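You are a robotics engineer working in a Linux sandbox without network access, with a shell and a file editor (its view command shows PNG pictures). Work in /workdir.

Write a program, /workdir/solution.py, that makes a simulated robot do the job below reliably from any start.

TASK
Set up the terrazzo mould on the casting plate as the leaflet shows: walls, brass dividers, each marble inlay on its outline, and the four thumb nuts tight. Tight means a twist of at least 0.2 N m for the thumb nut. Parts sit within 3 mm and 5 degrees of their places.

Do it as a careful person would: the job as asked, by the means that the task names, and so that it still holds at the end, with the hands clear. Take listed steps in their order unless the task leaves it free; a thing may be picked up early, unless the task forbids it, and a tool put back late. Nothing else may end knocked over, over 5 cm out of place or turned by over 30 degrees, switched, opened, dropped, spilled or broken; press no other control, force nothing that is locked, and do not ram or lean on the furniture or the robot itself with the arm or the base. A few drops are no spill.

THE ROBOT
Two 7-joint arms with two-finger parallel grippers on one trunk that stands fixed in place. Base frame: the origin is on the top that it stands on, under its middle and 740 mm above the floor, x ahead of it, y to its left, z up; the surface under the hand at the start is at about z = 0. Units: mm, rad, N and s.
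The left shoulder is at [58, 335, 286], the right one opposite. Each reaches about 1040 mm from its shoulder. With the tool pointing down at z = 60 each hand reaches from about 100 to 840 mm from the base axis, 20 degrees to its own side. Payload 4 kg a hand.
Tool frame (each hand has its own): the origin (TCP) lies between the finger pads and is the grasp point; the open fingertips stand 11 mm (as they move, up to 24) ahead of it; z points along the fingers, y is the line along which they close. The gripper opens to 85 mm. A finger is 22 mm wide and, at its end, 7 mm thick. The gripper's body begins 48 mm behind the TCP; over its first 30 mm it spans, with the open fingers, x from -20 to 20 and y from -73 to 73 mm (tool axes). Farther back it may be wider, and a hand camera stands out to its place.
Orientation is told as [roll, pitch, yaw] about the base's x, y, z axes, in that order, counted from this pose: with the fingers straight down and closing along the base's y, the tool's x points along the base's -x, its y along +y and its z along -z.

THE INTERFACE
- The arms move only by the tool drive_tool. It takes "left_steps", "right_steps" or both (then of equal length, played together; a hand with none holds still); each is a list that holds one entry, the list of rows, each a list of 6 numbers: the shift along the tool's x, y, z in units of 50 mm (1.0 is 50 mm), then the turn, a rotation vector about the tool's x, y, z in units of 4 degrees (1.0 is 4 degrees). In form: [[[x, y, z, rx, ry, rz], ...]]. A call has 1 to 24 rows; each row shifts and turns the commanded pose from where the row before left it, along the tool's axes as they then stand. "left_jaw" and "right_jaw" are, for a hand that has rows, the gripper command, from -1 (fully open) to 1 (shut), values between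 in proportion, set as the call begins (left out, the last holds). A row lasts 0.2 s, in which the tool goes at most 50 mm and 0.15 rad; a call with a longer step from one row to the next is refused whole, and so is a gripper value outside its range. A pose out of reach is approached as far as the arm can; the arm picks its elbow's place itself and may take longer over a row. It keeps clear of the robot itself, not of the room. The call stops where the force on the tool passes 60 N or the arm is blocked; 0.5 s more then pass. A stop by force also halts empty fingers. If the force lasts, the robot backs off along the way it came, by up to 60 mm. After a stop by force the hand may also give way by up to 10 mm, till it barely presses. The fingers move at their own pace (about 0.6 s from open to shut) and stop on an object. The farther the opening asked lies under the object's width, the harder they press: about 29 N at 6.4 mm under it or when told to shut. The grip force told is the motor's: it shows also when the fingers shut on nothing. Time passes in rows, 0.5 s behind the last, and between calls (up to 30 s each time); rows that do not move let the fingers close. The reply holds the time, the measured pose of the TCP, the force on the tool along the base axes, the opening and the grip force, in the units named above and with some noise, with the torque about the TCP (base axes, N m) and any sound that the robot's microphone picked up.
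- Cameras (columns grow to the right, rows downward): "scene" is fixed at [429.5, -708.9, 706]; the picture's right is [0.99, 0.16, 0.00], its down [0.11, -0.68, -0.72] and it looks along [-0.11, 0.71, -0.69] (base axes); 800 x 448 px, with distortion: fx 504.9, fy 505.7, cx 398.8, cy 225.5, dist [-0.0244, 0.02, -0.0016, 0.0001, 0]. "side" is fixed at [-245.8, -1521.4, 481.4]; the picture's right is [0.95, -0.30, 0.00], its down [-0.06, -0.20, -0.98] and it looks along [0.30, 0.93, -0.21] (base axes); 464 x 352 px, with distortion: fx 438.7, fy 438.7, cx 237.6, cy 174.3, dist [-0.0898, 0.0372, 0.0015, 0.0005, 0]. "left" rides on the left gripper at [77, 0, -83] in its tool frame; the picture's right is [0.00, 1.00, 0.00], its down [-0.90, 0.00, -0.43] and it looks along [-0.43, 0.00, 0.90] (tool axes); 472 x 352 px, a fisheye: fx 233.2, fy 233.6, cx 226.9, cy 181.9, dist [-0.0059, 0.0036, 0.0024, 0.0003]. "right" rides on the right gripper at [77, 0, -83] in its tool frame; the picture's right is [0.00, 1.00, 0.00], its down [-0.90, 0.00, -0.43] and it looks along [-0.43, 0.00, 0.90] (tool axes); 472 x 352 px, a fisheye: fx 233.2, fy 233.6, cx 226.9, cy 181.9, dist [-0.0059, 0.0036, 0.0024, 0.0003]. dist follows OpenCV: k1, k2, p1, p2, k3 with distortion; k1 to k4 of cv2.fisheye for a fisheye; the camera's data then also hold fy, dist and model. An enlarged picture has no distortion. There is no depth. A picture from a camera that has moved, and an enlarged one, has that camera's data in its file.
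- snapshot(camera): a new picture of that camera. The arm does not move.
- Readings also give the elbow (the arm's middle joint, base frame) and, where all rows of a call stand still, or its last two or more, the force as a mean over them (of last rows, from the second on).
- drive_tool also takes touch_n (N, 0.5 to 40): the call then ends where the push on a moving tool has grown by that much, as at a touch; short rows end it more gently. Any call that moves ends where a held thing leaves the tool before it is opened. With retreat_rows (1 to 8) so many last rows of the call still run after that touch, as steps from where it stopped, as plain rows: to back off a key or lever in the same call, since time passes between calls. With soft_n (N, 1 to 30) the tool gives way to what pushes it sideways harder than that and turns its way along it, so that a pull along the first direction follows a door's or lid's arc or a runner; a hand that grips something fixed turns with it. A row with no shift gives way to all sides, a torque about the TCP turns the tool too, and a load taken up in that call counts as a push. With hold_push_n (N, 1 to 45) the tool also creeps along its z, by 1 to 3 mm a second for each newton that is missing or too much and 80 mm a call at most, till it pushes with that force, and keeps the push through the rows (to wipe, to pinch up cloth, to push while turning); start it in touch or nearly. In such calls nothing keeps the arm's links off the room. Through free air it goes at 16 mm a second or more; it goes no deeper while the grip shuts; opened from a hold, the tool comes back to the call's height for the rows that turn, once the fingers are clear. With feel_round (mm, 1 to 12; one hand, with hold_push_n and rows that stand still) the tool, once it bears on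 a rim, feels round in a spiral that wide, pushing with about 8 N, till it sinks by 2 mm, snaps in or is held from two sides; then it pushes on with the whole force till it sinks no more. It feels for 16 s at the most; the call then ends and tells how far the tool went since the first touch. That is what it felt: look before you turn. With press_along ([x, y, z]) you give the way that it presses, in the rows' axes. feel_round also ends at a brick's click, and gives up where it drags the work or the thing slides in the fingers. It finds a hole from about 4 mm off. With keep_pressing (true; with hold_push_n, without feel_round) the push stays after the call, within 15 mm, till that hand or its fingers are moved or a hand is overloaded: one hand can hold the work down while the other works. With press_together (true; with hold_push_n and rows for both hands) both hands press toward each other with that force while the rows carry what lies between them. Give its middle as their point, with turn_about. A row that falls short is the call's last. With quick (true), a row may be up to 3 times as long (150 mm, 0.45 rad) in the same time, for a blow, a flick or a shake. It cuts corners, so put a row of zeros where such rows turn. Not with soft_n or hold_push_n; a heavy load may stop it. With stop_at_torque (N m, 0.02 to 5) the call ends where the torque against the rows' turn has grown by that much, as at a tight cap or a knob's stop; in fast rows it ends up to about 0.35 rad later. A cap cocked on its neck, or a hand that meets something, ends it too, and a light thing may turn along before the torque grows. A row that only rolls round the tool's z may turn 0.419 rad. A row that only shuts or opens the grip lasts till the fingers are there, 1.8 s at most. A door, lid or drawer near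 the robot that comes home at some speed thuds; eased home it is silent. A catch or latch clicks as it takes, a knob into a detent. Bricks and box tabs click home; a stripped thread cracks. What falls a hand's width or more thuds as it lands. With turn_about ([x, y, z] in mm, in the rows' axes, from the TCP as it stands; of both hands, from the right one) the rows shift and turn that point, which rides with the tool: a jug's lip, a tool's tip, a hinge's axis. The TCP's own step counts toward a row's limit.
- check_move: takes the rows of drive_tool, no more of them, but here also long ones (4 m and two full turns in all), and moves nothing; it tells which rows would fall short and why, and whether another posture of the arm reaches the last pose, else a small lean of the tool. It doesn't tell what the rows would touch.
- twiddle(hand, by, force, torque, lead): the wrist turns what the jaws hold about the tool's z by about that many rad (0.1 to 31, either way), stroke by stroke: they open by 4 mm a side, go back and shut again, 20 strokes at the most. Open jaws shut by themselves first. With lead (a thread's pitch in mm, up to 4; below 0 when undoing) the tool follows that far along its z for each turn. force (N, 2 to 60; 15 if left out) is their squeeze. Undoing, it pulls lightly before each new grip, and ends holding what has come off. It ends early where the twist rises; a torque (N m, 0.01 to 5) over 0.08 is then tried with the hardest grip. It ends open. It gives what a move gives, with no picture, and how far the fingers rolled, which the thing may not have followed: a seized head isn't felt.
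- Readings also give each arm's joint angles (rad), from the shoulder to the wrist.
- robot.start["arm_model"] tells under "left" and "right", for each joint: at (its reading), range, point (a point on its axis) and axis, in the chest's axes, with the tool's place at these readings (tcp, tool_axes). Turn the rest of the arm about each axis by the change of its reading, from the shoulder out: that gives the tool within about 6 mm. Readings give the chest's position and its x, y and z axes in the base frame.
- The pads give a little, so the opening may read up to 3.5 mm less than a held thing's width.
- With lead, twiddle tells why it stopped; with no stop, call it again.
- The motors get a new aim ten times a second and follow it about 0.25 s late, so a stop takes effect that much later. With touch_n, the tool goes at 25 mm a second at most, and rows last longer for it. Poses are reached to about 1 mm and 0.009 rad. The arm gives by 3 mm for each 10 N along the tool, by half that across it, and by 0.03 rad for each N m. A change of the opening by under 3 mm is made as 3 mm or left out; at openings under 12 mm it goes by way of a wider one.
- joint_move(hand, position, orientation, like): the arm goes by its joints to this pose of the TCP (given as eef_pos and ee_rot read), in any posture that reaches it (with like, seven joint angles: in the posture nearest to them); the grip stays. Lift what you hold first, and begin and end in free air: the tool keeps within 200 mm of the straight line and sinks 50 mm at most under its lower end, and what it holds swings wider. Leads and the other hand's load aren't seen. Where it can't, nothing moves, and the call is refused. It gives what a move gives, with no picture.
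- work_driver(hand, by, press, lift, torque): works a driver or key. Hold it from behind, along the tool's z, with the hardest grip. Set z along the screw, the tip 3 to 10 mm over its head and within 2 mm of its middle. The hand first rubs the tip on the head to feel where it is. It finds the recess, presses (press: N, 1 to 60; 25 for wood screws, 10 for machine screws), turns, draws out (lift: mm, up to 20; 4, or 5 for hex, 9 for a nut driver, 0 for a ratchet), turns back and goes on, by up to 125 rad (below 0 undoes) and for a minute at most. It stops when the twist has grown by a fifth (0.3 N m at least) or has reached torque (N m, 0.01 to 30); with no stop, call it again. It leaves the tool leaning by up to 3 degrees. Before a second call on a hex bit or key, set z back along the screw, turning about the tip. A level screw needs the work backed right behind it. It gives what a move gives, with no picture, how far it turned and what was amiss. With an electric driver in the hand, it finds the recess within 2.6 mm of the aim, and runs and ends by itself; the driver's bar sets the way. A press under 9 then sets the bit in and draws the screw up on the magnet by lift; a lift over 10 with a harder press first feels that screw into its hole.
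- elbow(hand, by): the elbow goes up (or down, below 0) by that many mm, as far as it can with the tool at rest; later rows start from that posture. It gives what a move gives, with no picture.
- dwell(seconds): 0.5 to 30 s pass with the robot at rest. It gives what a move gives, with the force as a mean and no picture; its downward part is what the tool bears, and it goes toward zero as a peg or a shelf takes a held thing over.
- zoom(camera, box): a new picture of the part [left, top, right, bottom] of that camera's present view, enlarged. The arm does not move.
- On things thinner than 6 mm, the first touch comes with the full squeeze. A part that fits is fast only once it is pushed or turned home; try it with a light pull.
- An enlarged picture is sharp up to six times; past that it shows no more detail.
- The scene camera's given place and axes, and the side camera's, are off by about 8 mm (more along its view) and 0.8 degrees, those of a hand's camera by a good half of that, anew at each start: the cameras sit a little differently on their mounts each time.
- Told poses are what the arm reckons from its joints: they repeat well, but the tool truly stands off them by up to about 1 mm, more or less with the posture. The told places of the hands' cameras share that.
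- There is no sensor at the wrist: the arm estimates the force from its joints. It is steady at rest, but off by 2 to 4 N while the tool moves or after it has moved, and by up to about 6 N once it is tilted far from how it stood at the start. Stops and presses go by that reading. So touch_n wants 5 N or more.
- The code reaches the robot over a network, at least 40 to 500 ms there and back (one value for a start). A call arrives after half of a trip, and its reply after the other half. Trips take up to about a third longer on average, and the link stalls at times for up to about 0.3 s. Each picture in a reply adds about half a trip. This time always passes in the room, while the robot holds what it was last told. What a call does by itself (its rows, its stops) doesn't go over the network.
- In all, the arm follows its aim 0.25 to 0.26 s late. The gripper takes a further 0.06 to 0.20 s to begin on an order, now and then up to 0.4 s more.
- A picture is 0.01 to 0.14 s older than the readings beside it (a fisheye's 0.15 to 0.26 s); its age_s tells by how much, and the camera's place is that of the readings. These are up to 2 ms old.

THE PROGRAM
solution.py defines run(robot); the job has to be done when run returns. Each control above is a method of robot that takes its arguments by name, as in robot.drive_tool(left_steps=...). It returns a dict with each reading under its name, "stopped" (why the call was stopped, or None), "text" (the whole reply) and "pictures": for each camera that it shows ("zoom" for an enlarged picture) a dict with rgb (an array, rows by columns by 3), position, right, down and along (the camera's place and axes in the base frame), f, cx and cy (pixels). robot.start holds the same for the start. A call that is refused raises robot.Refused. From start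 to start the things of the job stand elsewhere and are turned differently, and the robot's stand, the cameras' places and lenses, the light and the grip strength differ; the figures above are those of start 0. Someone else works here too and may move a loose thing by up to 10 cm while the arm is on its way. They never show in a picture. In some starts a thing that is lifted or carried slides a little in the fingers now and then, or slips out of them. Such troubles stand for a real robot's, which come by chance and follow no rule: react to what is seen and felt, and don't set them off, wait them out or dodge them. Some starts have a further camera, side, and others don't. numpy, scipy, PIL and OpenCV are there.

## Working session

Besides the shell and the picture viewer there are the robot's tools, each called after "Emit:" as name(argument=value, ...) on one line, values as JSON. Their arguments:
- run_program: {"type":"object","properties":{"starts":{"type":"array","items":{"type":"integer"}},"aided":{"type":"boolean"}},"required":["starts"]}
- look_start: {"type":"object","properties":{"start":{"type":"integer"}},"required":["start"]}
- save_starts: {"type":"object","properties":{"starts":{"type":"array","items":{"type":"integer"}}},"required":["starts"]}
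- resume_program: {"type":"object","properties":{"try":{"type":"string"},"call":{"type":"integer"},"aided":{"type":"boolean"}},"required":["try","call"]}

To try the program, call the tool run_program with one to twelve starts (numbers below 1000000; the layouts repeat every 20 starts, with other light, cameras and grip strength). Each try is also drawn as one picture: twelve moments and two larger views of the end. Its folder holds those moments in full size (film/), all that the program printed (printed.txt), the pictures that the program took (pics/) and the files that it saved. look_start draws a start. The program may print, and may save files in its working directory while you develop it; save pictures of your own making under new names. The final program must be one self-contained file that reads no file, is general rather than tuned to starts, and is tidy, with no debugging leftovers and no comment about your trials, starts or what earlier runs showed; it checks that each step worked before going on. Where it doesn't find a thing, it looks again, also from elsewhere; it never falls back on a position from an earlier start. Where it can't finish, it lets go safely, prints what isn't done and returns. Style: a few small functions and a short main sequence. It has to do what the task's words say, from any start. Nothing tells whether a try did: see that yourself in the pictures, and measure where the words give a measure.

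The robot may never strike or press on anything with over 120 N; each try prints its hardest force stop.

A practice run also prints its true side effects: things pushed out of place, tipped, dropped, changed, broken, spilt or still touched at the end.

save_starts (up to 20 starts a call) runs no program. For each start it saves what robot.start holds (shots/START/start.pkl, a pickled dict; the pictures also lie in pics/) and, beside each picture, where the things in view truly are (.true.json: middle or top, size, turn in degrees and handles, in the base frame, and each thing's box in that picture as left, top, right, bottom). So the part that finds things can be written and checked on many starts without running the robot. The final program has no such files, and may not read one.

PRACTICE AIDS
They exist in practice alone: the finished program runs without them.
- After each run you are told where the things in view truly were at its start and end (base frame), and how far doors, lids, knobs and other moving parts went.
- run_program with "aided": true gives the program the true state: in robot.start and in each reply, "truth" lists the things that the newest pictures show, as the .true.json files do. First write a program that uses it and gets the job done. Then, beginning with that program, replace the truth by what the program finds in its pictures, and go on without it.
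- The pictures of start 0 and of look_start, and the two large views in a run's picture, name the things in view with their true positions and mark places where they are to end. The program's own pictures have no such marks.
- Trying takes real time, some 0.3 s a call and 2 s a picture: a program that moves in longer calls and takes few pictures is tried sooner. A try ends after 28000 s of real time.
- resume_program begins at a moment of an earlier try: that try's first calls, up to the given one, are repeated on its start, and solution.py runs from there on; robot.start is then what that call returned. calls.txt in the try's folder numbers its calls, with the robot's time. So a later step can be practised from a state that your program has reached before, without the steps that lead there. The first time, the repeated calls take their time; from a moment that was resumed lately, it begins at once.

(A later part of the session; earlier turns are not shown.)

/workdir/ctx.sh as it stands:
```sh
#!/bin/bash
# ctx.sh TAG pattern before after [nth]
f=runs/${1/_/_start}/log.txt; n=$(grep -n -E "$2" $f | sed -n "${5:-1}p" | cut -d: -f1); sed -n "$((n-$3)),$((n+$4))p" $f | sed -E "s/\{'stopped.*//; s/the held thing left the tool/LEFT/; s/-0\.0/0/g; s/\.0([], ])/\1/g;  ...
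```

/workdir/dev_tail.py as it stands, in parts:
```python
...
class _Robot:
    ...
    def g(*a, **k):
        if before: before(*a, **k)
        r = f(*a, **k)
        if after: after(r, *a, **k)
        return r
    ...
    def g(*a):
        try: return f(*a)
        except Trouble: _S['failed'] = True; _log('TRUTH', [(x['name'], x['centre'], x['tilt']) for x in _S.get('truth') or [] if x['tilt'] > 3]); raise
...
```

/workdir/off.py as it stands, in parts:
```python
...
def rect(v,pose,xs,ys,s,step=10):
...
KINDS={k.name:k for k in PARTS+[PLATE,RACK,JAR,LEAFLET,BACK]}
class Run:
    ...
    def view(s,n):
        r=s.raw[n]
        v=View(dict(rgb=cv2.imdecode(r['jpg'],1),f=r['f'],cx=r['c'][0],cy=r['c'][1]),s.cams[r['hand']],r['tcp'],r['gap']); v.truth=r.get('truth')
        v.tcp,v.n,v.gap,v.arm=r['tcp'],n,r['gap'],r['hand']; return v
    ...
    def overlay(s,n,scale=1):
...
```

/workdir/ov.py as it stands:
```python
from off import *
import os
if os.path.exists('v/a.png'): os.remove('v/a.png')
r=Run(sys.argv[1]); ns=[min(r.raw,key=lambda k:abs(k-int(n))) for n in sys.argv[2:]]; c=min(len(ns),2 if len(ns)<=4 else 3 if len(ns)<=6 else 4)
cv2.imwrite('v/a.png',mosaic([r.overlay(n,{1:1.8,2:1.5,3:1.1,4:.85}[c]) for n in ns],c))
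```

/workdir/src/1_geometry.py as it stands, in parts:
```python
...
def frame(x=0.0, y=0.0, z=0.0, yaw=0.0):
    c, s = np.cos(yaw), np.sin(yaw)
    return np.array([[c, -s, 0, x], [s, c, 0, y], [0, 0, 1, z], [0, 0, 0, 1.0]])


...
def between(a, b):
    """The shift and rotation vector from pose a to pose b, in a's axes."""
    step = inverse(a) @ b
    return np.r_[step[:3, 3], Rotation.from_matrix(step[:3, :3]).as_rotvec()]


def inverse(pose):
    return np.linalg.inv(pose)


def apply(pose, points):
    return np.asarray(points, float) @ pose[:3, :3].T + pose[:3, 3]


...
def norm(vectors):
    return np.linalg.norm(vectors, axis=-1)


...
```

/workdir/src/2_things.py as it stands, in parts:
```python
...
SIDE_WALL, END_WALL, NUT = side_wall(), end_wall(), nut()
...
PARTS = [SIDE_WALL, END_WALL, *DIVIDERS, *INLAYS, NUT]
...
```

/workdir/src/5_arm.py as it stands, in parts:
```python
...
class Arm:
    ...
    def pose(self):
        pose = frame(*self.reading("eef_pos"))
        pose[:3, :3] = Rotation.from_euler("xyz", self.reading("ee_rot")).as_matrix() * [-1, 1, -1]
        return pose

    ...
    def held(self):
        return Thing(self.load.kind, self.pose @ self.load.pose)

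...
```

```bash
cd /workdir && W=150 ./ctx.sh 013_10 "fingers met" 14 3; echo; W=150 ./ctx.sh 013_10 "LOOK_FOR end wall None" 0 14 | grep -v "#"; echo;  W=150 ./ctx.sh 013_16 "hexagon inlay isn't" 16 14 | grep -v "#"; python ov.py 013_16 187 507; cp v/a.png v/b.png; python - <<'E'
from off import *
ims=[Run(t).overlay(n,.9) for t,n in (('013_16',187),('013_16',507),('013_17',521),('013_7',639),('013_15',729),('013_10',216))]
cv2.imwrite('v/a.png',mosaic(ims,3))
E
```

```text
 #148 l 1 {'left_jaw': -0.18} t347 [606.9 47.6 123.7] F [-2.2 1.9 0.3] g 50.6   
 #149 l 8  t349 [532.2 47.3 67.7] F [-2.1 1.3 2.9] g 50.6   
 #150 l 2  t350 [533.4 46.8 67.7] F [-2.6 1.2 1.7] g 50.6   
 fit [151] end wall 0.80 [670.2 44.7 0 0 0 179.3] d [-0.6 0.5 0 0 0 0.1] TRUE [0.2 -0.3 0] yaw -0 tilt 0
 fit [151] end wall 0.71 [669.1 44.8 0 0 0 -0.7] d [-0.5 -0.4 0 0 0 0.1] TRUE [0.9 0.2 0] yaw 180 tilt 0
 fit [151] thumb nut 0.86 [701.4 135.4 0 0 0 0] d [0.9 -0.3 0 0 0 0] 
 plan left c17.7 off41 d16 p60 r0 o25 RELAY [670.2 44.7 0 0 0 179.3]
 pick
 #153 l 1 {'left_jaw': 0.41} t365 [533.3 46.9 67.6] F [-2.6 1.4 1.7] g 25.6   
 #154 l 3  t366 [564.6 46 50.1] F [-2.7 2.6 3] g 25.6   
 fit [155] end wall 0.71 [668.9 44.7 0 0 0 179.3] d [1.3 0.1 0 0 0 -0.1] TRUE [-1.1 -0.4 0] yaw -0 tilt 0
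 #156 l 2  t368 [563.8 46.1 49.8] F [-2.8 1.8 1.3] g 25.6   
 settled [-0.1 0.1 -0.2 -0.1 -0.1 0]
 #157 l 18 {'touch_n': 7.0} t373 [601.1 46 28.4] F [-2 2.4 1] g 25.6  STOP in row 16 (left hand): touch 
 !! the fingers met something on the way to the end wall call 157
 recover
 #158 l 16  t377 [600.4 45.2 115.1] F [-1.5 2.4 0.6] g 25.6   
 approach

 LOOK_FOR end wall None
 find end wall 1 [(0.52 [99.4 110.8 0 106.5])]
 plan right c0.8 off0 d18 p0 r0 o25  [99.4 110.8 0 0 0 106.5]
 fit [216] end wall 0.48 [99.2 111.9 0 0 0 106.6] d [1.1 -0.1 0 0 0 0.1] TRUE [-2.1 10.2 0] yaw 179 tilt 0
 fit [216] end wall 0.48 [99.3 111.8 0 0 0 -73.4] d [-1 0.2 0 0 0 0.1] TRUE [2 -10.3 0] yaw -1 tilt 0
 !! the end wall isn't where it was call 216
 recover

 !! the black hexagon inlay slipped out call 435
 recover
 LOOK_FOR black hexagon inlay [497.43 -26.35  45.2 ]
 find black hexagon inlay 1 []
 find black hexagon inlay 1 [(0.53 [516.7 -9.2 0 38.4])]
 approach
 plan right c6.9 off0 d6 p0 r0 o41  [516.7 -9.2 0 0 0 38.4]
 fit [449] black hexagon inlay 0.28 [523.4 -8.4 0 0 0 40.3] d [5.7 -3.5 0 0 0 1.9] TRUE [-3.1 3.1 1] yaw 29 tilt 90
 !! the black hexagon inlay isn't where it was call 449
 recover
 LOOK_FOR black hexagon inlay [523.35  -8.38   0.  ]
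 find black hexagon inlay 1 []
 find black hexagon inlay 1 []
 find black hexagon inlay 1 [(0.54 [514.9 -9.9 0 27.4])]
```

View /workdir/v/a.png

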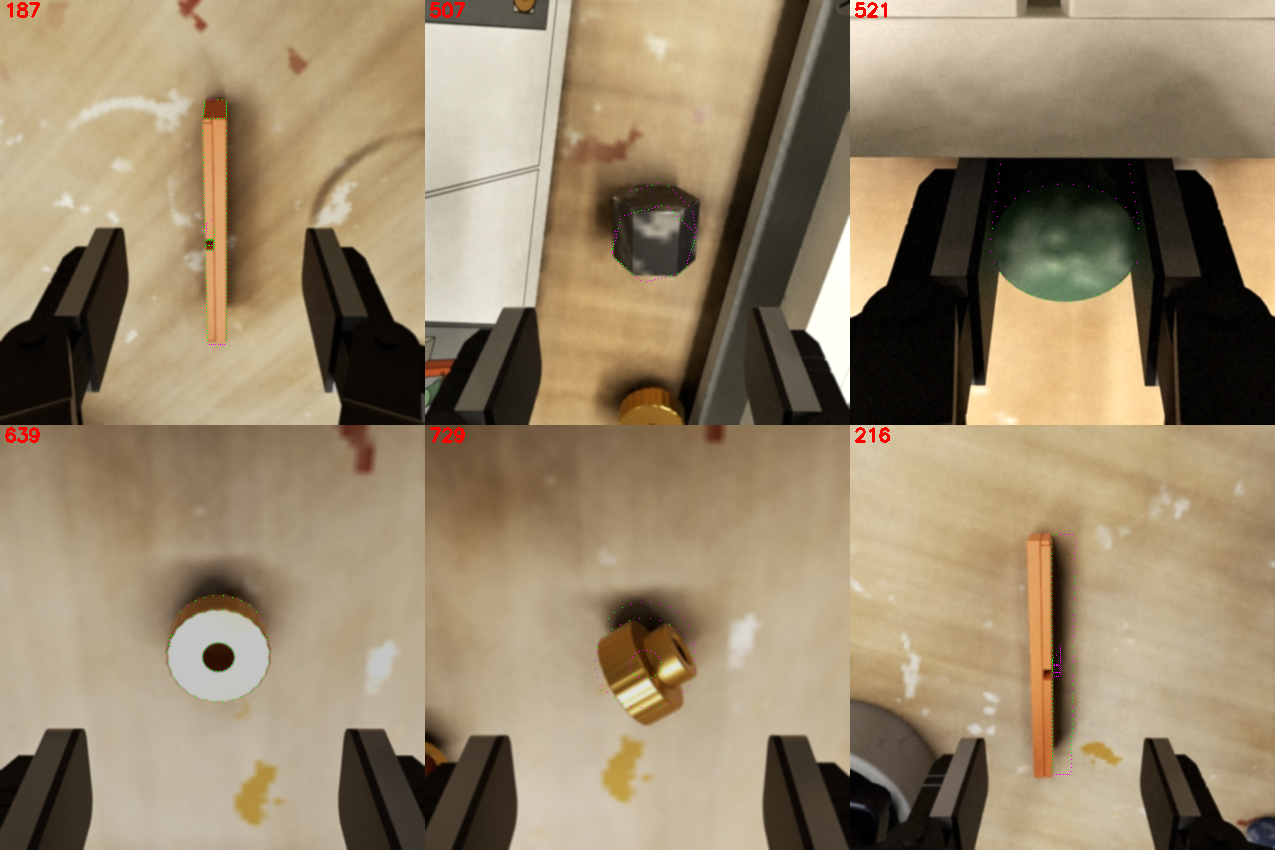

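```bash
cd /workdir && cat > t25.py <<'E'
from off import *
# score distributions and placement errors
import collections,re
sc=collections.defaultdict(list); err=collections.defaultdict(list)
for d in sorted(glob.glob('runs/%s_start*'%sys.argv[1])):
    r=Run(sys.argv[1]+'_'+d.split('start')[1]); F=r.fits
    for i,f in enumerate(F):
        if f['kind'] not in KINDS: continue
        s=tuple(f['slack'][:3]); tag={(2.5,2.5,0):'near',(1.5,1.5,0):'closed',(0.05,1,0):'still',(5,5,0):'inspect',(8,8,0):'review'}.get(s)
        if tag=='still': sc[f['kind'],tag].append(max(f['score'],F[i+1]['score']))
        elif tag: sc[f['kind'],tag].append(f['score'])
        if tag=='inspect':
            e=between(f['guess'],f['pose']); v=r.raw[f['views'][0]]; R=v['tcp'][:3,:3]
            j=[k for k in range(i) if F[k]['kind']=='mould'][-2]; held=max(F[j-2:j],key=lambda g:g['score']+.12*(g['slack'][2]==0))
            place=F[j]['pose']@inverse(F[i-1]['pose'])@f['guess']
            err[f['kind']].append(np.r_[(f['pose']-f['guess'])[:3,3]@R,np.degrees(e[5]),(held['pose']-place)[:3,3]@R])
for k in PARTS:
    print('%-20s'%k.name,*['%s %s'%(t,np.sort(sc[k.name,t])[[0,1,2,len(sc[k.name,t])//2]].round(2)) for t in ('near','closed','still','inspect')])
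np.set_printoptions(precision=1)
for k,e in err.items(): e=np.array(e); print('%-20s'%k,len(e),'mean',e.mean(0),'sd',e.std(0),'max',np.sort(norm(e[:,:2]))[-3:],abs(e[:,3]).max().round(1))
E
python t25.py 013;  W=150 ./ctx.sh 013_11 "off its place" 22 0
```

```text
side wall            near [0.08 0.12 0.47 0.61] closed [0.47 0.47 0.47 0.52] still [0.47 0.49 0.51 0.59] inspect [0.51 0.57 0.62 0.7 ]
end wall             near [0.56 0.56 0.57 0.66] closed [0.43 0.44 0.45 0.55] still [0.5  0.59 0.6  0.68] inspect [0.62 0.66 0.69 0.83]
long divider         near [0.72 0.73 0.77 0.84] closed [0.56 0.58 0.61 0.68] still [0.56 0.56 0.57 0.7 ] inspect [0.75 0.76 0.76 0.78]
short divider        near [0.7  0.8  0.83 0.89] closed [0.66 0.71 0.77 0.86] still [0.67 0.68 0.71 0.86] inspect [0.82 0.83 0.83 0.87]
black hexagon inlay  near [0.02 0.03 0.05 0.82] closed [0.38 0.42 0.49 0.57] still [0.57 0.59 0.62 0.71] inspect [0.74 0.76 0.76 0.84]
blue round inlay     near [0.58 0.61 0.61 0.74] closed [0.48 0.55 0.57 0.62] still [0.59 0.61 0.62 0.71] inspect [0.76 0.8  0.8  0.87]
red square inlay     near [0.59 0.59 0.6  0.82] closed [0.55 0.58 0.61 0.68] still [0.63 0.64 0.65 0.79] inspect [0.82 0.83 0.84 0.89]
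green round inlay    near [0.47 0.47 0.51 0.65] closed [0.33 0.36 0.38 0.57] still [0.46 0.54 0.55 0.69] inspect [0.71 0.73 0.74 0.84]
thumb nut            near [0.58 0.63 0.65 0.76] closed [0.61 0.67 0.68 0.78] still [0.74 0.74 0.74 0.84] inspect [0.78 0.79 0.8  0.9 ]
side wall            24 mean [-0.1 -0.1  0.  -0.   0.1 -0.1 -0.3] sd [0.5 0.3 0.  0.1 0.4 0.3 0.6] max [0.8 0.8 1.1] 0.3
end wall             25 mean [-0.2 -0.2 -0.   0.1  0.3 -0.2 -0.2] sd [0.7 0.4 0.1 0.2 0.8 0.4 0.6] max [1.4 1.4 2.1] 0.7
long divider         12 mean [-0.1 -0.4  0.  -0.  -0.1 -0.3 -0. ] sd [0.4 0.5 0.  0.2 0.3 0.5 0.2] max [0.9 1.  1.5] 0.3
short divider        36 mean [-0.  -0.1  0.  -0.   0.2 -0.1  0. ] sd [0.  0.3 0.  0.2 0.5 0.4 0.2] max [0.5 0.6 0.6] 0.5
black hexagon inlay  23 mean [-0.1 -0.1 -0.  -0.2 -0.2  0.   0. ] sd [0.4 0.3 0.  0.7 0.4 0.4 0.3] max [0.8 0.8 1.2] 1.3
blue round inlay     21 mean [ 0.6 -0.  -0.  -0.  -0.2 -0.1  0.5] sd [0.6 0.4 0.  0.  0.6 0.4 0.6] max [1.6 1.7 2. ] 0.0
red square inlay     21 mean [ 0.2 -0.1 -0.  -0.1  0.   0.   0. ] sd [1.  0.4 0.  0.7 1.  0.4 0.4] max [1.1 1.9 3.3] 1.5
green round inlay    20 mean [ 0.6 -0.1 -0.   0.   0.1 -0.   0.2] sd [0.6 0.4 0.  0.  0.5 0.4 0.5] max [1.5 1.6 1.7] 0.0
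thumb nut            37 mean [-0.5  0.3 -0.  -0.  -0.9  0.2 -7.4] sd [0.4 0.4 0.  0.  0.5 0.4 0.3] max [1.4 1.4 1.6] 0.0
 #551 r 2  t816 [358 -171.7 77] F [-0.2 1.1 -0.9] g 24.1   
 fit [552] red square inlay 0.57 [356.6 -170.8 47.2 -0.1 -0.3 134.9] d [0 0 0 0 0 -0.3] TRUE [-1.8 -0.2 -4.1] yaw 1 tilt 1
 fit [552] red square inlay 0.66 [358.3 -172.1 43.5 -0.1 -0.3 133.6] d [-2.2 -0.3 -3.6 0 0 -1.6] TRUE [0.4 0.1 -0.5] yaw 2 tilt 1
 fit [552] mould 0.72 [385.4 -199.9 15 0 0 -89.8] d [-0.4 0.8 0 0 0 0.4] 
 #553 r 2  t818 [358.8 -172.7 76.7] F [-0.2 1.4 -0.7] g 24.1   
 #554 r 2  t819 [358.7 -172.7 76.5] F [-0.3 1.4 0.2] g 24.1   
 settled [0.2 0 -0.4 -0.3 0 0]
 #555 r 10 {'touch_n': 7.0} t822 [358 -171.8 64.2] F [-1.7 1.2 -1.3] g 24.1   
 #556 r 2  t822 [359 -172.1 64.1] F [-2.2 0.6 -0.7] g 24.1   
 #557 r 2  t824 [358.9 -173 63.8] F [-1 1.1 -0.8] g 24.1   
 #558 r 2  t824 [357.7 -172.9 63.7] F [-0.6 0.3 -0.6] g 24.1   
 #559 r 2  t826 [357.8 -172.4 63.6] F [-0.3 1 -0.1] g 24.1   
 settled [-0.6 0.4 -0.2 -0.1 0 0.1]
 #560 r 13 {'touch_n': 7.0} t828 [358.7 -173 49.1] F [-0.2 0.5 0] g 24.1  STOP in row 11 (right hand): touch 
 fit [561] red square inlay 0.50 [357.2 -172.4 19.2 0.1 0 135.2] d [0 0.1 0 0 0 -0.1] TRUE [-1.7 -0.8 -4.2] yaw 1 tilt 1
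 fit [561] red square inlay 0.74 [359.3 -173.6 16 0.1 1.5 135.3] d [-2.3 -0.4 -3.3 0 1.5 0] TRUE [0.4 -0.3 -1] yaw 1 tilt 1
 fit [561] mould 0.69 [385.6 -200.2 15 0 0 -90] d [-0.1 1 0 0 0 0.2] 
 #562 r 1 {'right_jaw': 0.35} t830 [358.8 -172.9 49] F [0.4 0.9 -0.6] g 27.9   
 #563 r 9  t832 [358.1 -172.2 104.2] F [-1 -0.6 -1.3] g 27.9   
 inspect
 fit [564] mould 0.63 [385.9 -199.6 15 0 0 -89.8] d [-0.6 1.3 0 0 0 0.4] 
 fit [564] red square inlay 0.93 [359.2 -173 15 0 0 136.3] d [-3.3 -0.1 0 0 0 1.1] TRUE [0.1 0.1 0] yaw -0 tilt 0
 !! the red square inlay is off its place call 564
```

```bash
cd /workdir && cat > t26.py <<'E'
from off import *
rows=[]
for d in sorted(glob.glob('runs/%s_start*'%sys.argv[1])):
    s=d.split('start')[1]; r=Run(sys.argv[1]+'_'+s); F=r.fits
    for i,f in enumerate(F):
        if f['kind'] in KINDS and f['slack'][0]==0.05:
            g=F[i+1]; k=KINDS[f['kind']]; v=r.raw[f['views'][0]]; C=lambda p:apply(p,[0,0,k.half[2]])
            near=[x for x in v['truth'] if x['name'].split()[0] in k.name]; x=min(near,key=lambda x:norm(C(f['pose'])-x['centre'])) if near else None
            e=[((C(p['pose'])-x['centre'])@f['pose'][:3,:3])[[0,2]] if x else np.array([np.nan]*2) for p in (f,g)]
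            dd=between(f['pose'],g['pose']); rows.append((k.name,s,v['n'],f['score'],g['score']-f['score'],*e,((C(g['pose'])-C(f['pose']))@f['pose'][:3,:3])[[0,2]],np.degrees(dd[4]),x['tilt'] if x else -1))
np.set_printoptions(precision=1)
for k in PARTS:
    R=[r for r in rows if r[0]==k.name]; big=[r for r in R if norm(r[7])>2 or abs(r[8])>2.5]
    print(k.name,len(R),len(big),'rms still',np.sqrt(np.nanmean([r[5]**2 for r in R if r not in big] if 0 else [r[5]**2 for r in R if not any(r is b for b in big)],0)) if k is not NUT else '','slid',np.sqrt(np.nanmean([r[6]**2 for r in R if not any(r is b for b in big)],0)) if k is not NUT else '')
    for r in sorted(big,key=lambda r:-r[4])[:9]: print('    %s/%d %.2f %+.2f'%r[1:5],'still',r[5],'slid',r[6],'move',r[7],'p%.1f t%d'%r[8:])
E
python t26.py 013 2>&1 | grep -v Warn
```

```text
side wall 114 0 rms still [0.7 0.7] slid [0.7 0.7]
end wall 108 42 rms still [0.9 1. ] slid [1.  1.2]
    13/256 0.32 +0.47 still [-0.9  7.2] slid [0.6 0.5] move [ 1.4 -6.7] p0.2 t0
    13/229 0.34 +0.34 still [-2.1  1.4] slid [-2.3 -3.3] move [-0.2 -4.7] p1.8 t7
    11/138 0.24 +0.27 still [-0.6 11.5] slid [1.6 5.5] move [ 2.2 -6. ] p5.0 t2
    13/242 0.45 +0.26 still [-0.6  3.4] slid [-1.1  6.2] move [-0.5  2.8] p-4.3 t3
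    11/140 0.51 +0.26 still [1.2 5.5] slid [-0.8 -0.3] move [-1.9 -5.8] p-5.8 t6
    13/147 0.43 +0.26 still [-1.9  3.1] slid [-2.8  0.4] move [-0.9 -2.7] p-0.4 t0
    13/177 0.37 +0.25 still [-1.9 -0.8] slid [-1.5  3.1] move [0.4 3.9] p1.1 t3
    13/139 0.42 +0.24 still [ 0.4 -0.2] slid [-2.9 -3. ] move [-3.4 -2.8] p-4.6 t0
    13/234 0.44 +0.23 still [-0.9  0. ] slid [-0.2  3.3] move [0.8 3.3] p1.6 t5
long divider 36 5 rms still [0.4 0.3] slid [0.5 0.4]
    10/270 0.65 +0.08 still [ 0.2 -0.1] slid [-2.1  3.1] move [-2.3  3.2] p-4.9 t0
    7/230 0.74 -0.06 still [-0.2 -0.2] slid [0.7 6.1] move [0.9 6.3] p3.6 t0
    16/319 0.67 -0.08 still [-0.2  0. ] slid [-0.8 -3.6] move [-0.6 -3.6] p-0.7 t0
    16/316 0.60 -0.09 still [ 0.  -0.2] slid [-1.3 -0.9] move [-1.3 -0.7] p3.4 t0
    16/314 0.65 -0.21 still [ 0.2 -0.2] slid [-0.1 -1.5] move [-0.4 -1.3] p-3.5 t0
short divider 108 43 rms still [0.4 0.4] slid [0.5 0.8]
    11/249 0.57 +0.32 still [0.5 2.5] slid [ 0.5 -0.3] move [ 0.  -2.7] p-4.4 t4
    14/308 0.64 +0.09 still [-0.  -0.2] slid [ 0.5 -0.1] move [0.5 0. ] p2.7 t0
    2/337 0.69 +0.09 still [0.9 0.3] slid [ 1.5 -1.8] move [ 0.5 -2.1] p2.5 t0
    16/416 0.77 +0.07 still [ 0.2 -0.1] slid [1.1 0.2] move [0.9 0.3] p5.0 t0
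    11/293 0.67 +0.06 still [ 0.2 -0. ] slid [ 0.4 -2.2] move [ 0.2 -2.2] p0.9 t0
    15/326 0.79 +0.03 still [ 0.9 -0. ] slid [1.8 0.9] move [0.9 0.9] p4.2 t0
    17/296 0.74 +0.03 still [-0.5 -0.1] slid [-0.  -4.7] move [ 0.5 -4.6] p2.2 t0
    16/378 0.77 +0.02 still [ 0.4 -0.1] slid [ 0.  -3.1] move [-0.4 -3. ] p2.8 t0
    17/237 0.69 +0.02 still [-0.8 -0.1] slid [-0.6 -4. ] move [ 0.2 -3.9] p1.2 t0
black hexagon inlay 69 4 rms still [0.4 0.4] slid [0.8 1. ]
    14/430 0.24 +0.45 still [0. 2.] slid [-0.3 -0.9] move [-0.3 -2.9] p-0.3 t0
    19/397 0.45 +0.26 still [0.5 1.5] slid [-0.  -0.9] move [-0.5 -2.4] p-0.0 t1
    12/369 0.64 +0.06 still [-0.4 -0.4] slid [-0.6 -0.9] move [-0.2 -0.5] p-2.6 t0
    10/424 0.67 +0.01 still [ 0.7 -0.3] slid [-0.6 -1.9] move [-1.3 -1.6] p-1.9 t1
blue round inlay 63 4 rms still [0.7 0.8] slid [0.8 0.9]
    18/451 0.45 +0.25 still [-0.2 -0.4] slid [-1.4 -2.1] move [-1.2 -1.7] p-2.4 t0
    13/513 0.53 +0.18 still [-1.  -2.1] slid [-2.  -2.7] move [-1.  -0.6] p2.5 t2
    18/458 0.59 +0.14 still [-1.5 -1.3] slid [-2.9 -2.1] move [-1.3 -0.8] p2.6 t2
    2/446 0.53 +0.06 still [-0.6 -1.2] slid [0.8 0.5] move [1.4 1.6] p-0.3 t2
red square inlay 72 16 rms still [0.7 0.5] slid [0.8 0.7]
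    15/467 0.34 +0.57 still [-0.9  3.2] slid [-0.8 -0.1] move [ 0.2 -3.3] p-1.6 t1
    11/525 0.28 +0.48 still [-0.9  3.4] slid [1.4 3. ] move [ 2.3 -0.4] p-1.4 t0
    11/561 0.50 +0.24 still [1.7 4.2] slid [-0.3  1. ] move [-2.  -3.3] p1.5 t1
    11/550 0.64 +0.10 still [2.3 3. ] slid [0.2 1. ] move [-2.1 -2.1] p0.4 t1
    11/614 0.61 +0.10 still [-0.7 -0.2] slid [-2.2 -2.2] move [-1.6 -2. ] p-2.0 t0
    11/547 0.60 +0.10 still [2.5 2.7] slid [0.2 0.4] move [-2.2 -2.3] p1.5 t1
    7/493 0.75 +0.10 still [-0.8 -1.7] slid [0.7 0. ] move [1.5 1.7] p-0.2 t2
    11/552 0.57 +0.08 still [1.8 4.1] slid [-0.4  0.5] move [-2.2 -3.6] p0.0 t1
    11/537 0.63 +0.04 still [2.3 2.7] slid [0.2 0.6] move [-2.1 -2.1] p1.5 t1
green round inlay 60 4 rms still [0.7 0.8] slid [0.8 0.8]
    15/592 0.16 +0.60 still [-0.4  3.2] slid [-0.4 -0.4] move [-0.1 -3.6] p-0.0 t0
    19/585 0.16 +0.30 still [-0.4 14.3] slid [0.1 6.5] move [ 0.5 -7.8] p7.6 t2
    19/587 0.41 +0.25 still [-1.1  6.9] slid [-0.8  0.3] move [ 0.3 -6.6] p-9.8 t9
    2/620 0.54 -0.03 still [-1.  -0.1] slid [0.6 1.4] move [1.6 1.5] p-1.1 t2
thumb nut 201 1 rms still  slid 
    14/776 0.13 +0.74 still [nan nan] slid [nan nan] move [ 0.  -3.6] p-1.2 t-1
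```

```bash
cd /workdir && W=135 ./ctx.sh 013_13 "PUT end wall" 0 62 | grep -v -E "settled|mould|'left_jaw"; python - <<'E'
from off import *
r=Run('013_13'); ims=[r.overlay(n,.9) for n in (134,139,141,147,229,259) if n in r.raw]
cv2.imwrite('v/a.png',mosaic(ims,3))
E
```

```text
PUT end wall [121 0 0 0 0 90] call 120 real 583
 approach
 plan left c1.3 off0 d18 p0 r0 o25  [371.7 325.4 0 0 0 -147.1]
 #123 l 19  t233 [373.7 325.4 120.3] F [1.3 -0.8 0.4] g 50.3   
 #124 l 2  t234 [372.1 326.1 121.3] F [0.3 -0.2 0.2] g 50.3   
 fit [125] end wall 0.89 [370.8 325.3 0 0 0 -147.1] d [0.8 -0.5 0 0 0 0] TRUE [0.3 -1 0] yaw 0 tilt 0
 fit [125] end wall 0.70 [370.7 325.3 0 0 0 32.9] d [-0.9 0.5 0 0 0 0] TRUE [-0.2 1 0] yaw -180 tilt 0
 plan left c1.3 off0 d18 p0 r0 o25  [370.8 325.3 0 0 0 -147.1]
 pick
 #128 l 3  t236 [370.5 325.1 62.1] F [-0.2 -0.9 -0.5] g 25.5   
 fit [129] end wall 0.66 [370.6 325.5 0 0 0 -147.1] d [0 -0.2 0 0 0 0] TRUE [0.2 -0.8 0] yaw 0 tilt 0
 #130 l 11 {'touch_n': 7.0} t239 [370.4 324.9 33.7] F [0.1 -0.3 1.1] g 25.5   
 #131 l 2  t240 [370.7 324.9 34] F [0.3 -0.2 0.8] g 25.5   
 #132 l 2  t241 [370.6 324.9 33.9] F [0.3 -0.3 0.8] g 25.5   
 fit [134] end wall 0.63 [370.5 325 0 0 0 -147.7] d [0.4 0.3 0 0 0 -0.3] TRUE [0.4 -0.2 0] yaw -0 tilt 0
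 #135 l 5  t244 [370.9 326.2 61.3] F [0 0.7 -1.5] g 9.9   
 #136 l 24  t250 [265.5 161.7 93.5] F [-0.1 0.5 0.3] g 9.9   
 #137 l 23  t255 [387.4 -221.2 98.4] F [-0.3 0.4 -0.2] g 9.9   
 set_in
 #138 l 2  t256 [385.2 -220.5 97.5] F [0.5 0.2 -1.9] g 9.9   
 fit [139] end wall 0.42 [385.4 -220.2 63.8 0 0 0.1] d [0 0 0 0 0 0.3] TRUE [-0.4 -0.8 0.2] yaw -0 tilt 0
 fit [139] end wall 0.66 [383.2 -220.2 61.1 0 -4.6 0] d [-2.2 0 -2.7 0 -4.6 0.1] TRUE [3.2 -0.8 2.7] yaw -0 tilt 0
 #140 l 2  t257 [390 -221.4 83.8] F [0.9 -0.1 -0.2] g 9.9   
 fit [141] end wall 0.46 [385.1 -221.2 47.7 -0.1 0 0.1] d [0 0 0 0 0 0.2] TRUE [2.9 -0.9 2.3] yaw -0 tilt 5
 fit [141] end wall 0.63 [385.2 -221.2 53.6 -0.1 3.6 0] d [0.1 -0.1 6 0 3.6 0] TRUE [2.2 -0.8 -3.5] yaw 0 tilt 5
 #142 l 2  t258 [388.5 -221 78.5] F [0.4 0.2 -0.3] g 9.9   
 #143 l 2  t259 [388.4 -221.1 77.1] F [-1.8 -0.6 -0.2] g 9.9   
 #144 l 10 {'touch_n': 7.0} t262 [388 -221.3 65.7] F [-4.4 1.9 2.5] g 9.9   
 #145 l 2  t263 [387.9 -221.2 64.5] F [-2.7 -0.3 2.3] g 9.9   
 #146 l 14 {'touch_n': 7.0} t266 [387.8 -221.6 49.5] F [-3.4 0.9 -0.1] g 9.9  STOP in row 11 (left hand): touch 
 fit [147] end wall 0.43 [385.1 -221.4 19.1 -0.1 -0.5 0.2] d [0 0 0 0 0 0.2] TRUE [1.9 -0.6 -3.1] yaw -0 tilt 0
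 fit [147] end wall 0.69 [384.4 -221.4 16.4 -0.1 -0.8 0.2] d [-0.8 0 -2.7 0 -0.4 0.2] TRUE [2.8 -0.7 -0.4] yaw -0 tilt 0
 #148 l 10  t269 [390.2 -221.4 83.3] F [0.2 -1.5 -1.8] g 9.9   
 #149 l 3  t270 [388.8 -221.7 96.6] F [-1.1 -0.7 -1.5] g 9.9   
 fit [150] end wall 0.49 [384.8 -221.3 63.5 0.2 0.2 -0.3] d [0 0 0 0 0 0] TRUE [3.1 -0.7 -0.5] yaw 0 tilt 1
 fit [150] end wall 0.63 [384.8 -221.3 66.3 0.2 1.9 -0.3] d [0 0 2.8 0 1.7 0] TRUE [2.8 -0.7 -3.2] yaw 0 tilt 1
 #151 l 2  t271 [388.7 -221.2 77.4] F [-0.6 -0.3 -1.1] g 9.9   
 fit [152] end wall 0.59 [385.8 -221 47 -0.2 -0.1 0.1] d [0 0 0 0 0 0] TRUE [2.3 0 -3] yaw -0 tilt 1
 fit [152] end wall 0.63 [386.4 -221.1 47.9 -0.2 -1.3 -0.1] d [0.7 -0.1 0.9 0 -1.3 -0.2] TRUE [1.8 0.1 -4] yaw 0 tilt 1
 #153 l 10 {'touch_n': 7.0} t273 [388.8 -221.5 75.9] F [0 -0.8 0.1] g 9.9  STOP in row 6 (left hand): touch 
 fit [154] end wall 0.58 [386 -221.3 45.5 -0.1 -0.2 0.1] d [0 0 0 0 0 0] TRUE [2.1 -0.8 -3.5] yaw -0 tilt 1
 fit [154] end wall 0.74 [387.7 -221.2 41.2 -0.1 -2.6 0.1] d [1.8 0 -4.3 0 -2.3 0.1] TRUE [0.9 -0.8 0.7] yaw -0 tilt 1
 #155 l 3  t275 [388.5 -220.3 82.3] F [1.2 -0.9 -1.5] g 9.9   
 #156 l 3  t276 [387.4 -221.7 98.7] F [0.5 0 -1] g 9.9   
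 fit [157] end wall 0.68 [384.8 -221.3 64.1 0.1 -0.1 0.1] d [0 0 0 0 0 0] TRUE [1.2 -0.7 0.9] yaw -0 tilt 2
 fit [157] end wall 0.68 [385.5 -221.3 64 0.1 -1.3 0.1] d [0.6 0 -0.1 0 -1.2 0] TRUE [0.9 -0.7 1] yaw -0 tilt 2
 #158 l 2  t277 [388 -221.5 81] F [-1.3 -1 0.2] g 9.9   
 fit [159] end wall 0.73 [385.4 -221 46.4 0.2 -0.1 0.1] d [0 0 0 0 0 0] TRUE [1.6 -0.9 0.6] yaw -0 tilt 2
```

View /workdir/v/a.png

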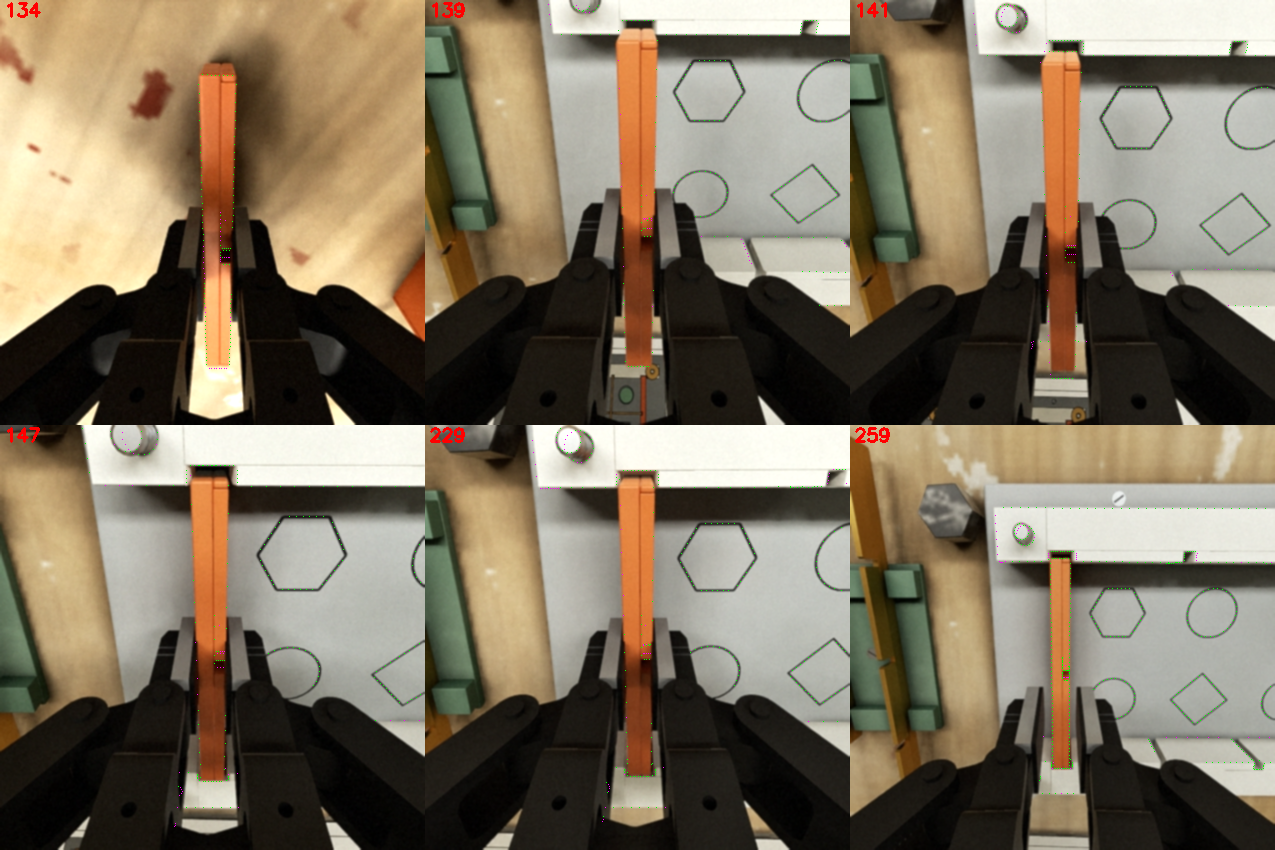

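```bash
cd /workdir && cat > t27.py <<'E'
from off import *
ims=[]
for tag,n in (('013_13',134),('013_13',139),('013_13',125),('013_13',259)):
    r=Run(tag); v=r.view(n); f=[f for f in r.fits if n in f['views'] and f['kind']=='end wall'][0]; P=f['pose']; print(n,between(f['guess'],P).round(2), apply(inverse(P),v.pose[:3,3]))
    for x in (61.5,0,-61.5):
        ims.append(rect(v,P@frame(x,0,28),(-11,11),(-9,9),20,2))
cv2.imwrite('v/a.png',mosaic(ims,3))
E
python t27.py
```

```text
134 [ 0.38  0.29 -0.    0.    0.   -0.01] [-72.48    1.143 113.98 ]
139 [ 0.01  0.04 -0.    0.    0.    0.  ] [-72.483   1.431 113.98 ]
125 [ 0.83 -0.45 -0.    0.    0.   -0.  ] [-73.462   2.549 201.858]
259 [ 1.95 -0.8  -0.    0.   -0.    0.01] [-54.961   1.929 178.23 ]
```

View /workdir/v/a.png

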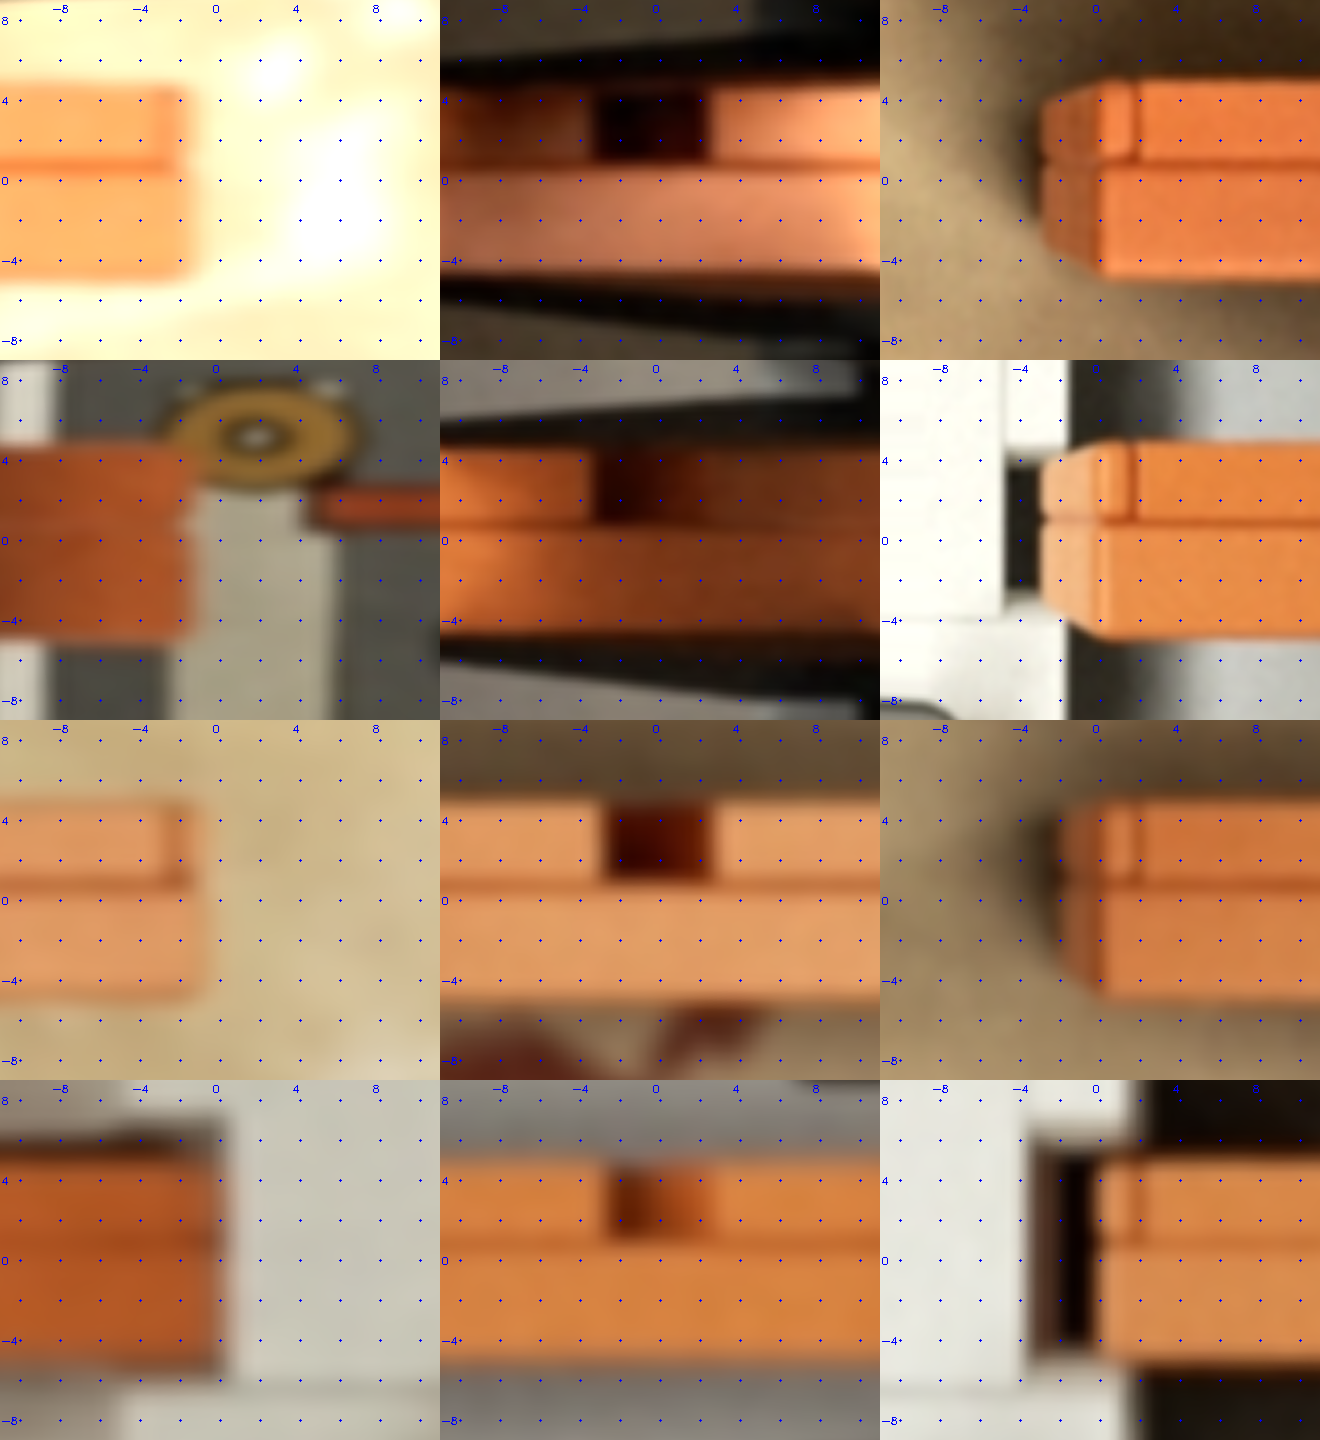

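```bash
cd /workdir && cat > t28.py <<'E'
from off import *
def sights(run):
  """(start, Run, reference load pose, fit record, index in carry, truth item)"""
  for d in sorted(glob.glob('runs/%s_start*'%run)):
    s=d.split('start')[1]; r=Run(run+'_'+s); F=r.fits
    for i,f in enumerate(F):
        if f['kind'] not in KINDS: continue
        v=r.raw[f['views'][0]]
        if tuple(f['slack'][:3])==(1.5,1.5,0): ref=inverse(v['tcp'])@f['pose']; cnt=0
        if f['slack'][0]==0.05:
            k=KINDS[f['kind']]; c=apply(v['tcp']@ref,[0,0,k.half[2]]); near=[x for x in v['truth'] or [] if x['name'].split()[0] in k.name]
            yield s,r,ref,f,cnt,min(near,key=lambda x:norm(c-x['centre'])) if near else None; cnt+=1
if __name__=='__main__':
  np.set_printoptions(precision=1); out=[]
  for s,r,ref,f,cnt,x in sights(sys.argv[1]):
    k=KINDS[f['kind']]; v=r.raw[f['views'][0]]
    if cnt==0: last=np.zeros(3)
    if x is None: continue
    d=apply(inverse(v['tcp']),x['centre'])-apply(ref,[0,0,k.half[2]])
    if norm(d-last)>2: out.append('%s/%d %s #%d off%.0f %s t%d'%(s,v['n'],k.name[:6],cnt,ref[0,3],d,x['tilt'])); last=d
  out+=['','']
  for a in zip(out[::2],out[1::2]): print('%-56s %s'%a)
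E
python t28.py 013
```

```text
11/138 end wa #0 off-1 [ 0.7  0.4 11.5] t2               11/249 short  #0 off-20 [-0.5 -0.7  2.5] t4
11/525 red sq #2 off-0 [ 0.8 -0.2  3.4] t0               14/91 side w #2 off1 [-1.2  0.2  2. ] t0
14/430 black  #0 off-0 [ 0.1 -0.5  2. ] t0               15/467 red sq #0 off-1 [ 0.8 -1.5  3.2] t1
15/592 green  #0 off0 [0.4 0.3 3.2] t0                   16/168 end wa #0 off0 [ 0.1 -0.4  4.2] t0
18/118 side w #2 off0 [-0.8 -1.8  1.4] t0                19/403 black  #2 off-0 [-0.1  1.   1.9] t1
19/585 green  #0 off-0 [ 0.5  0.3 14.3] t2               
```

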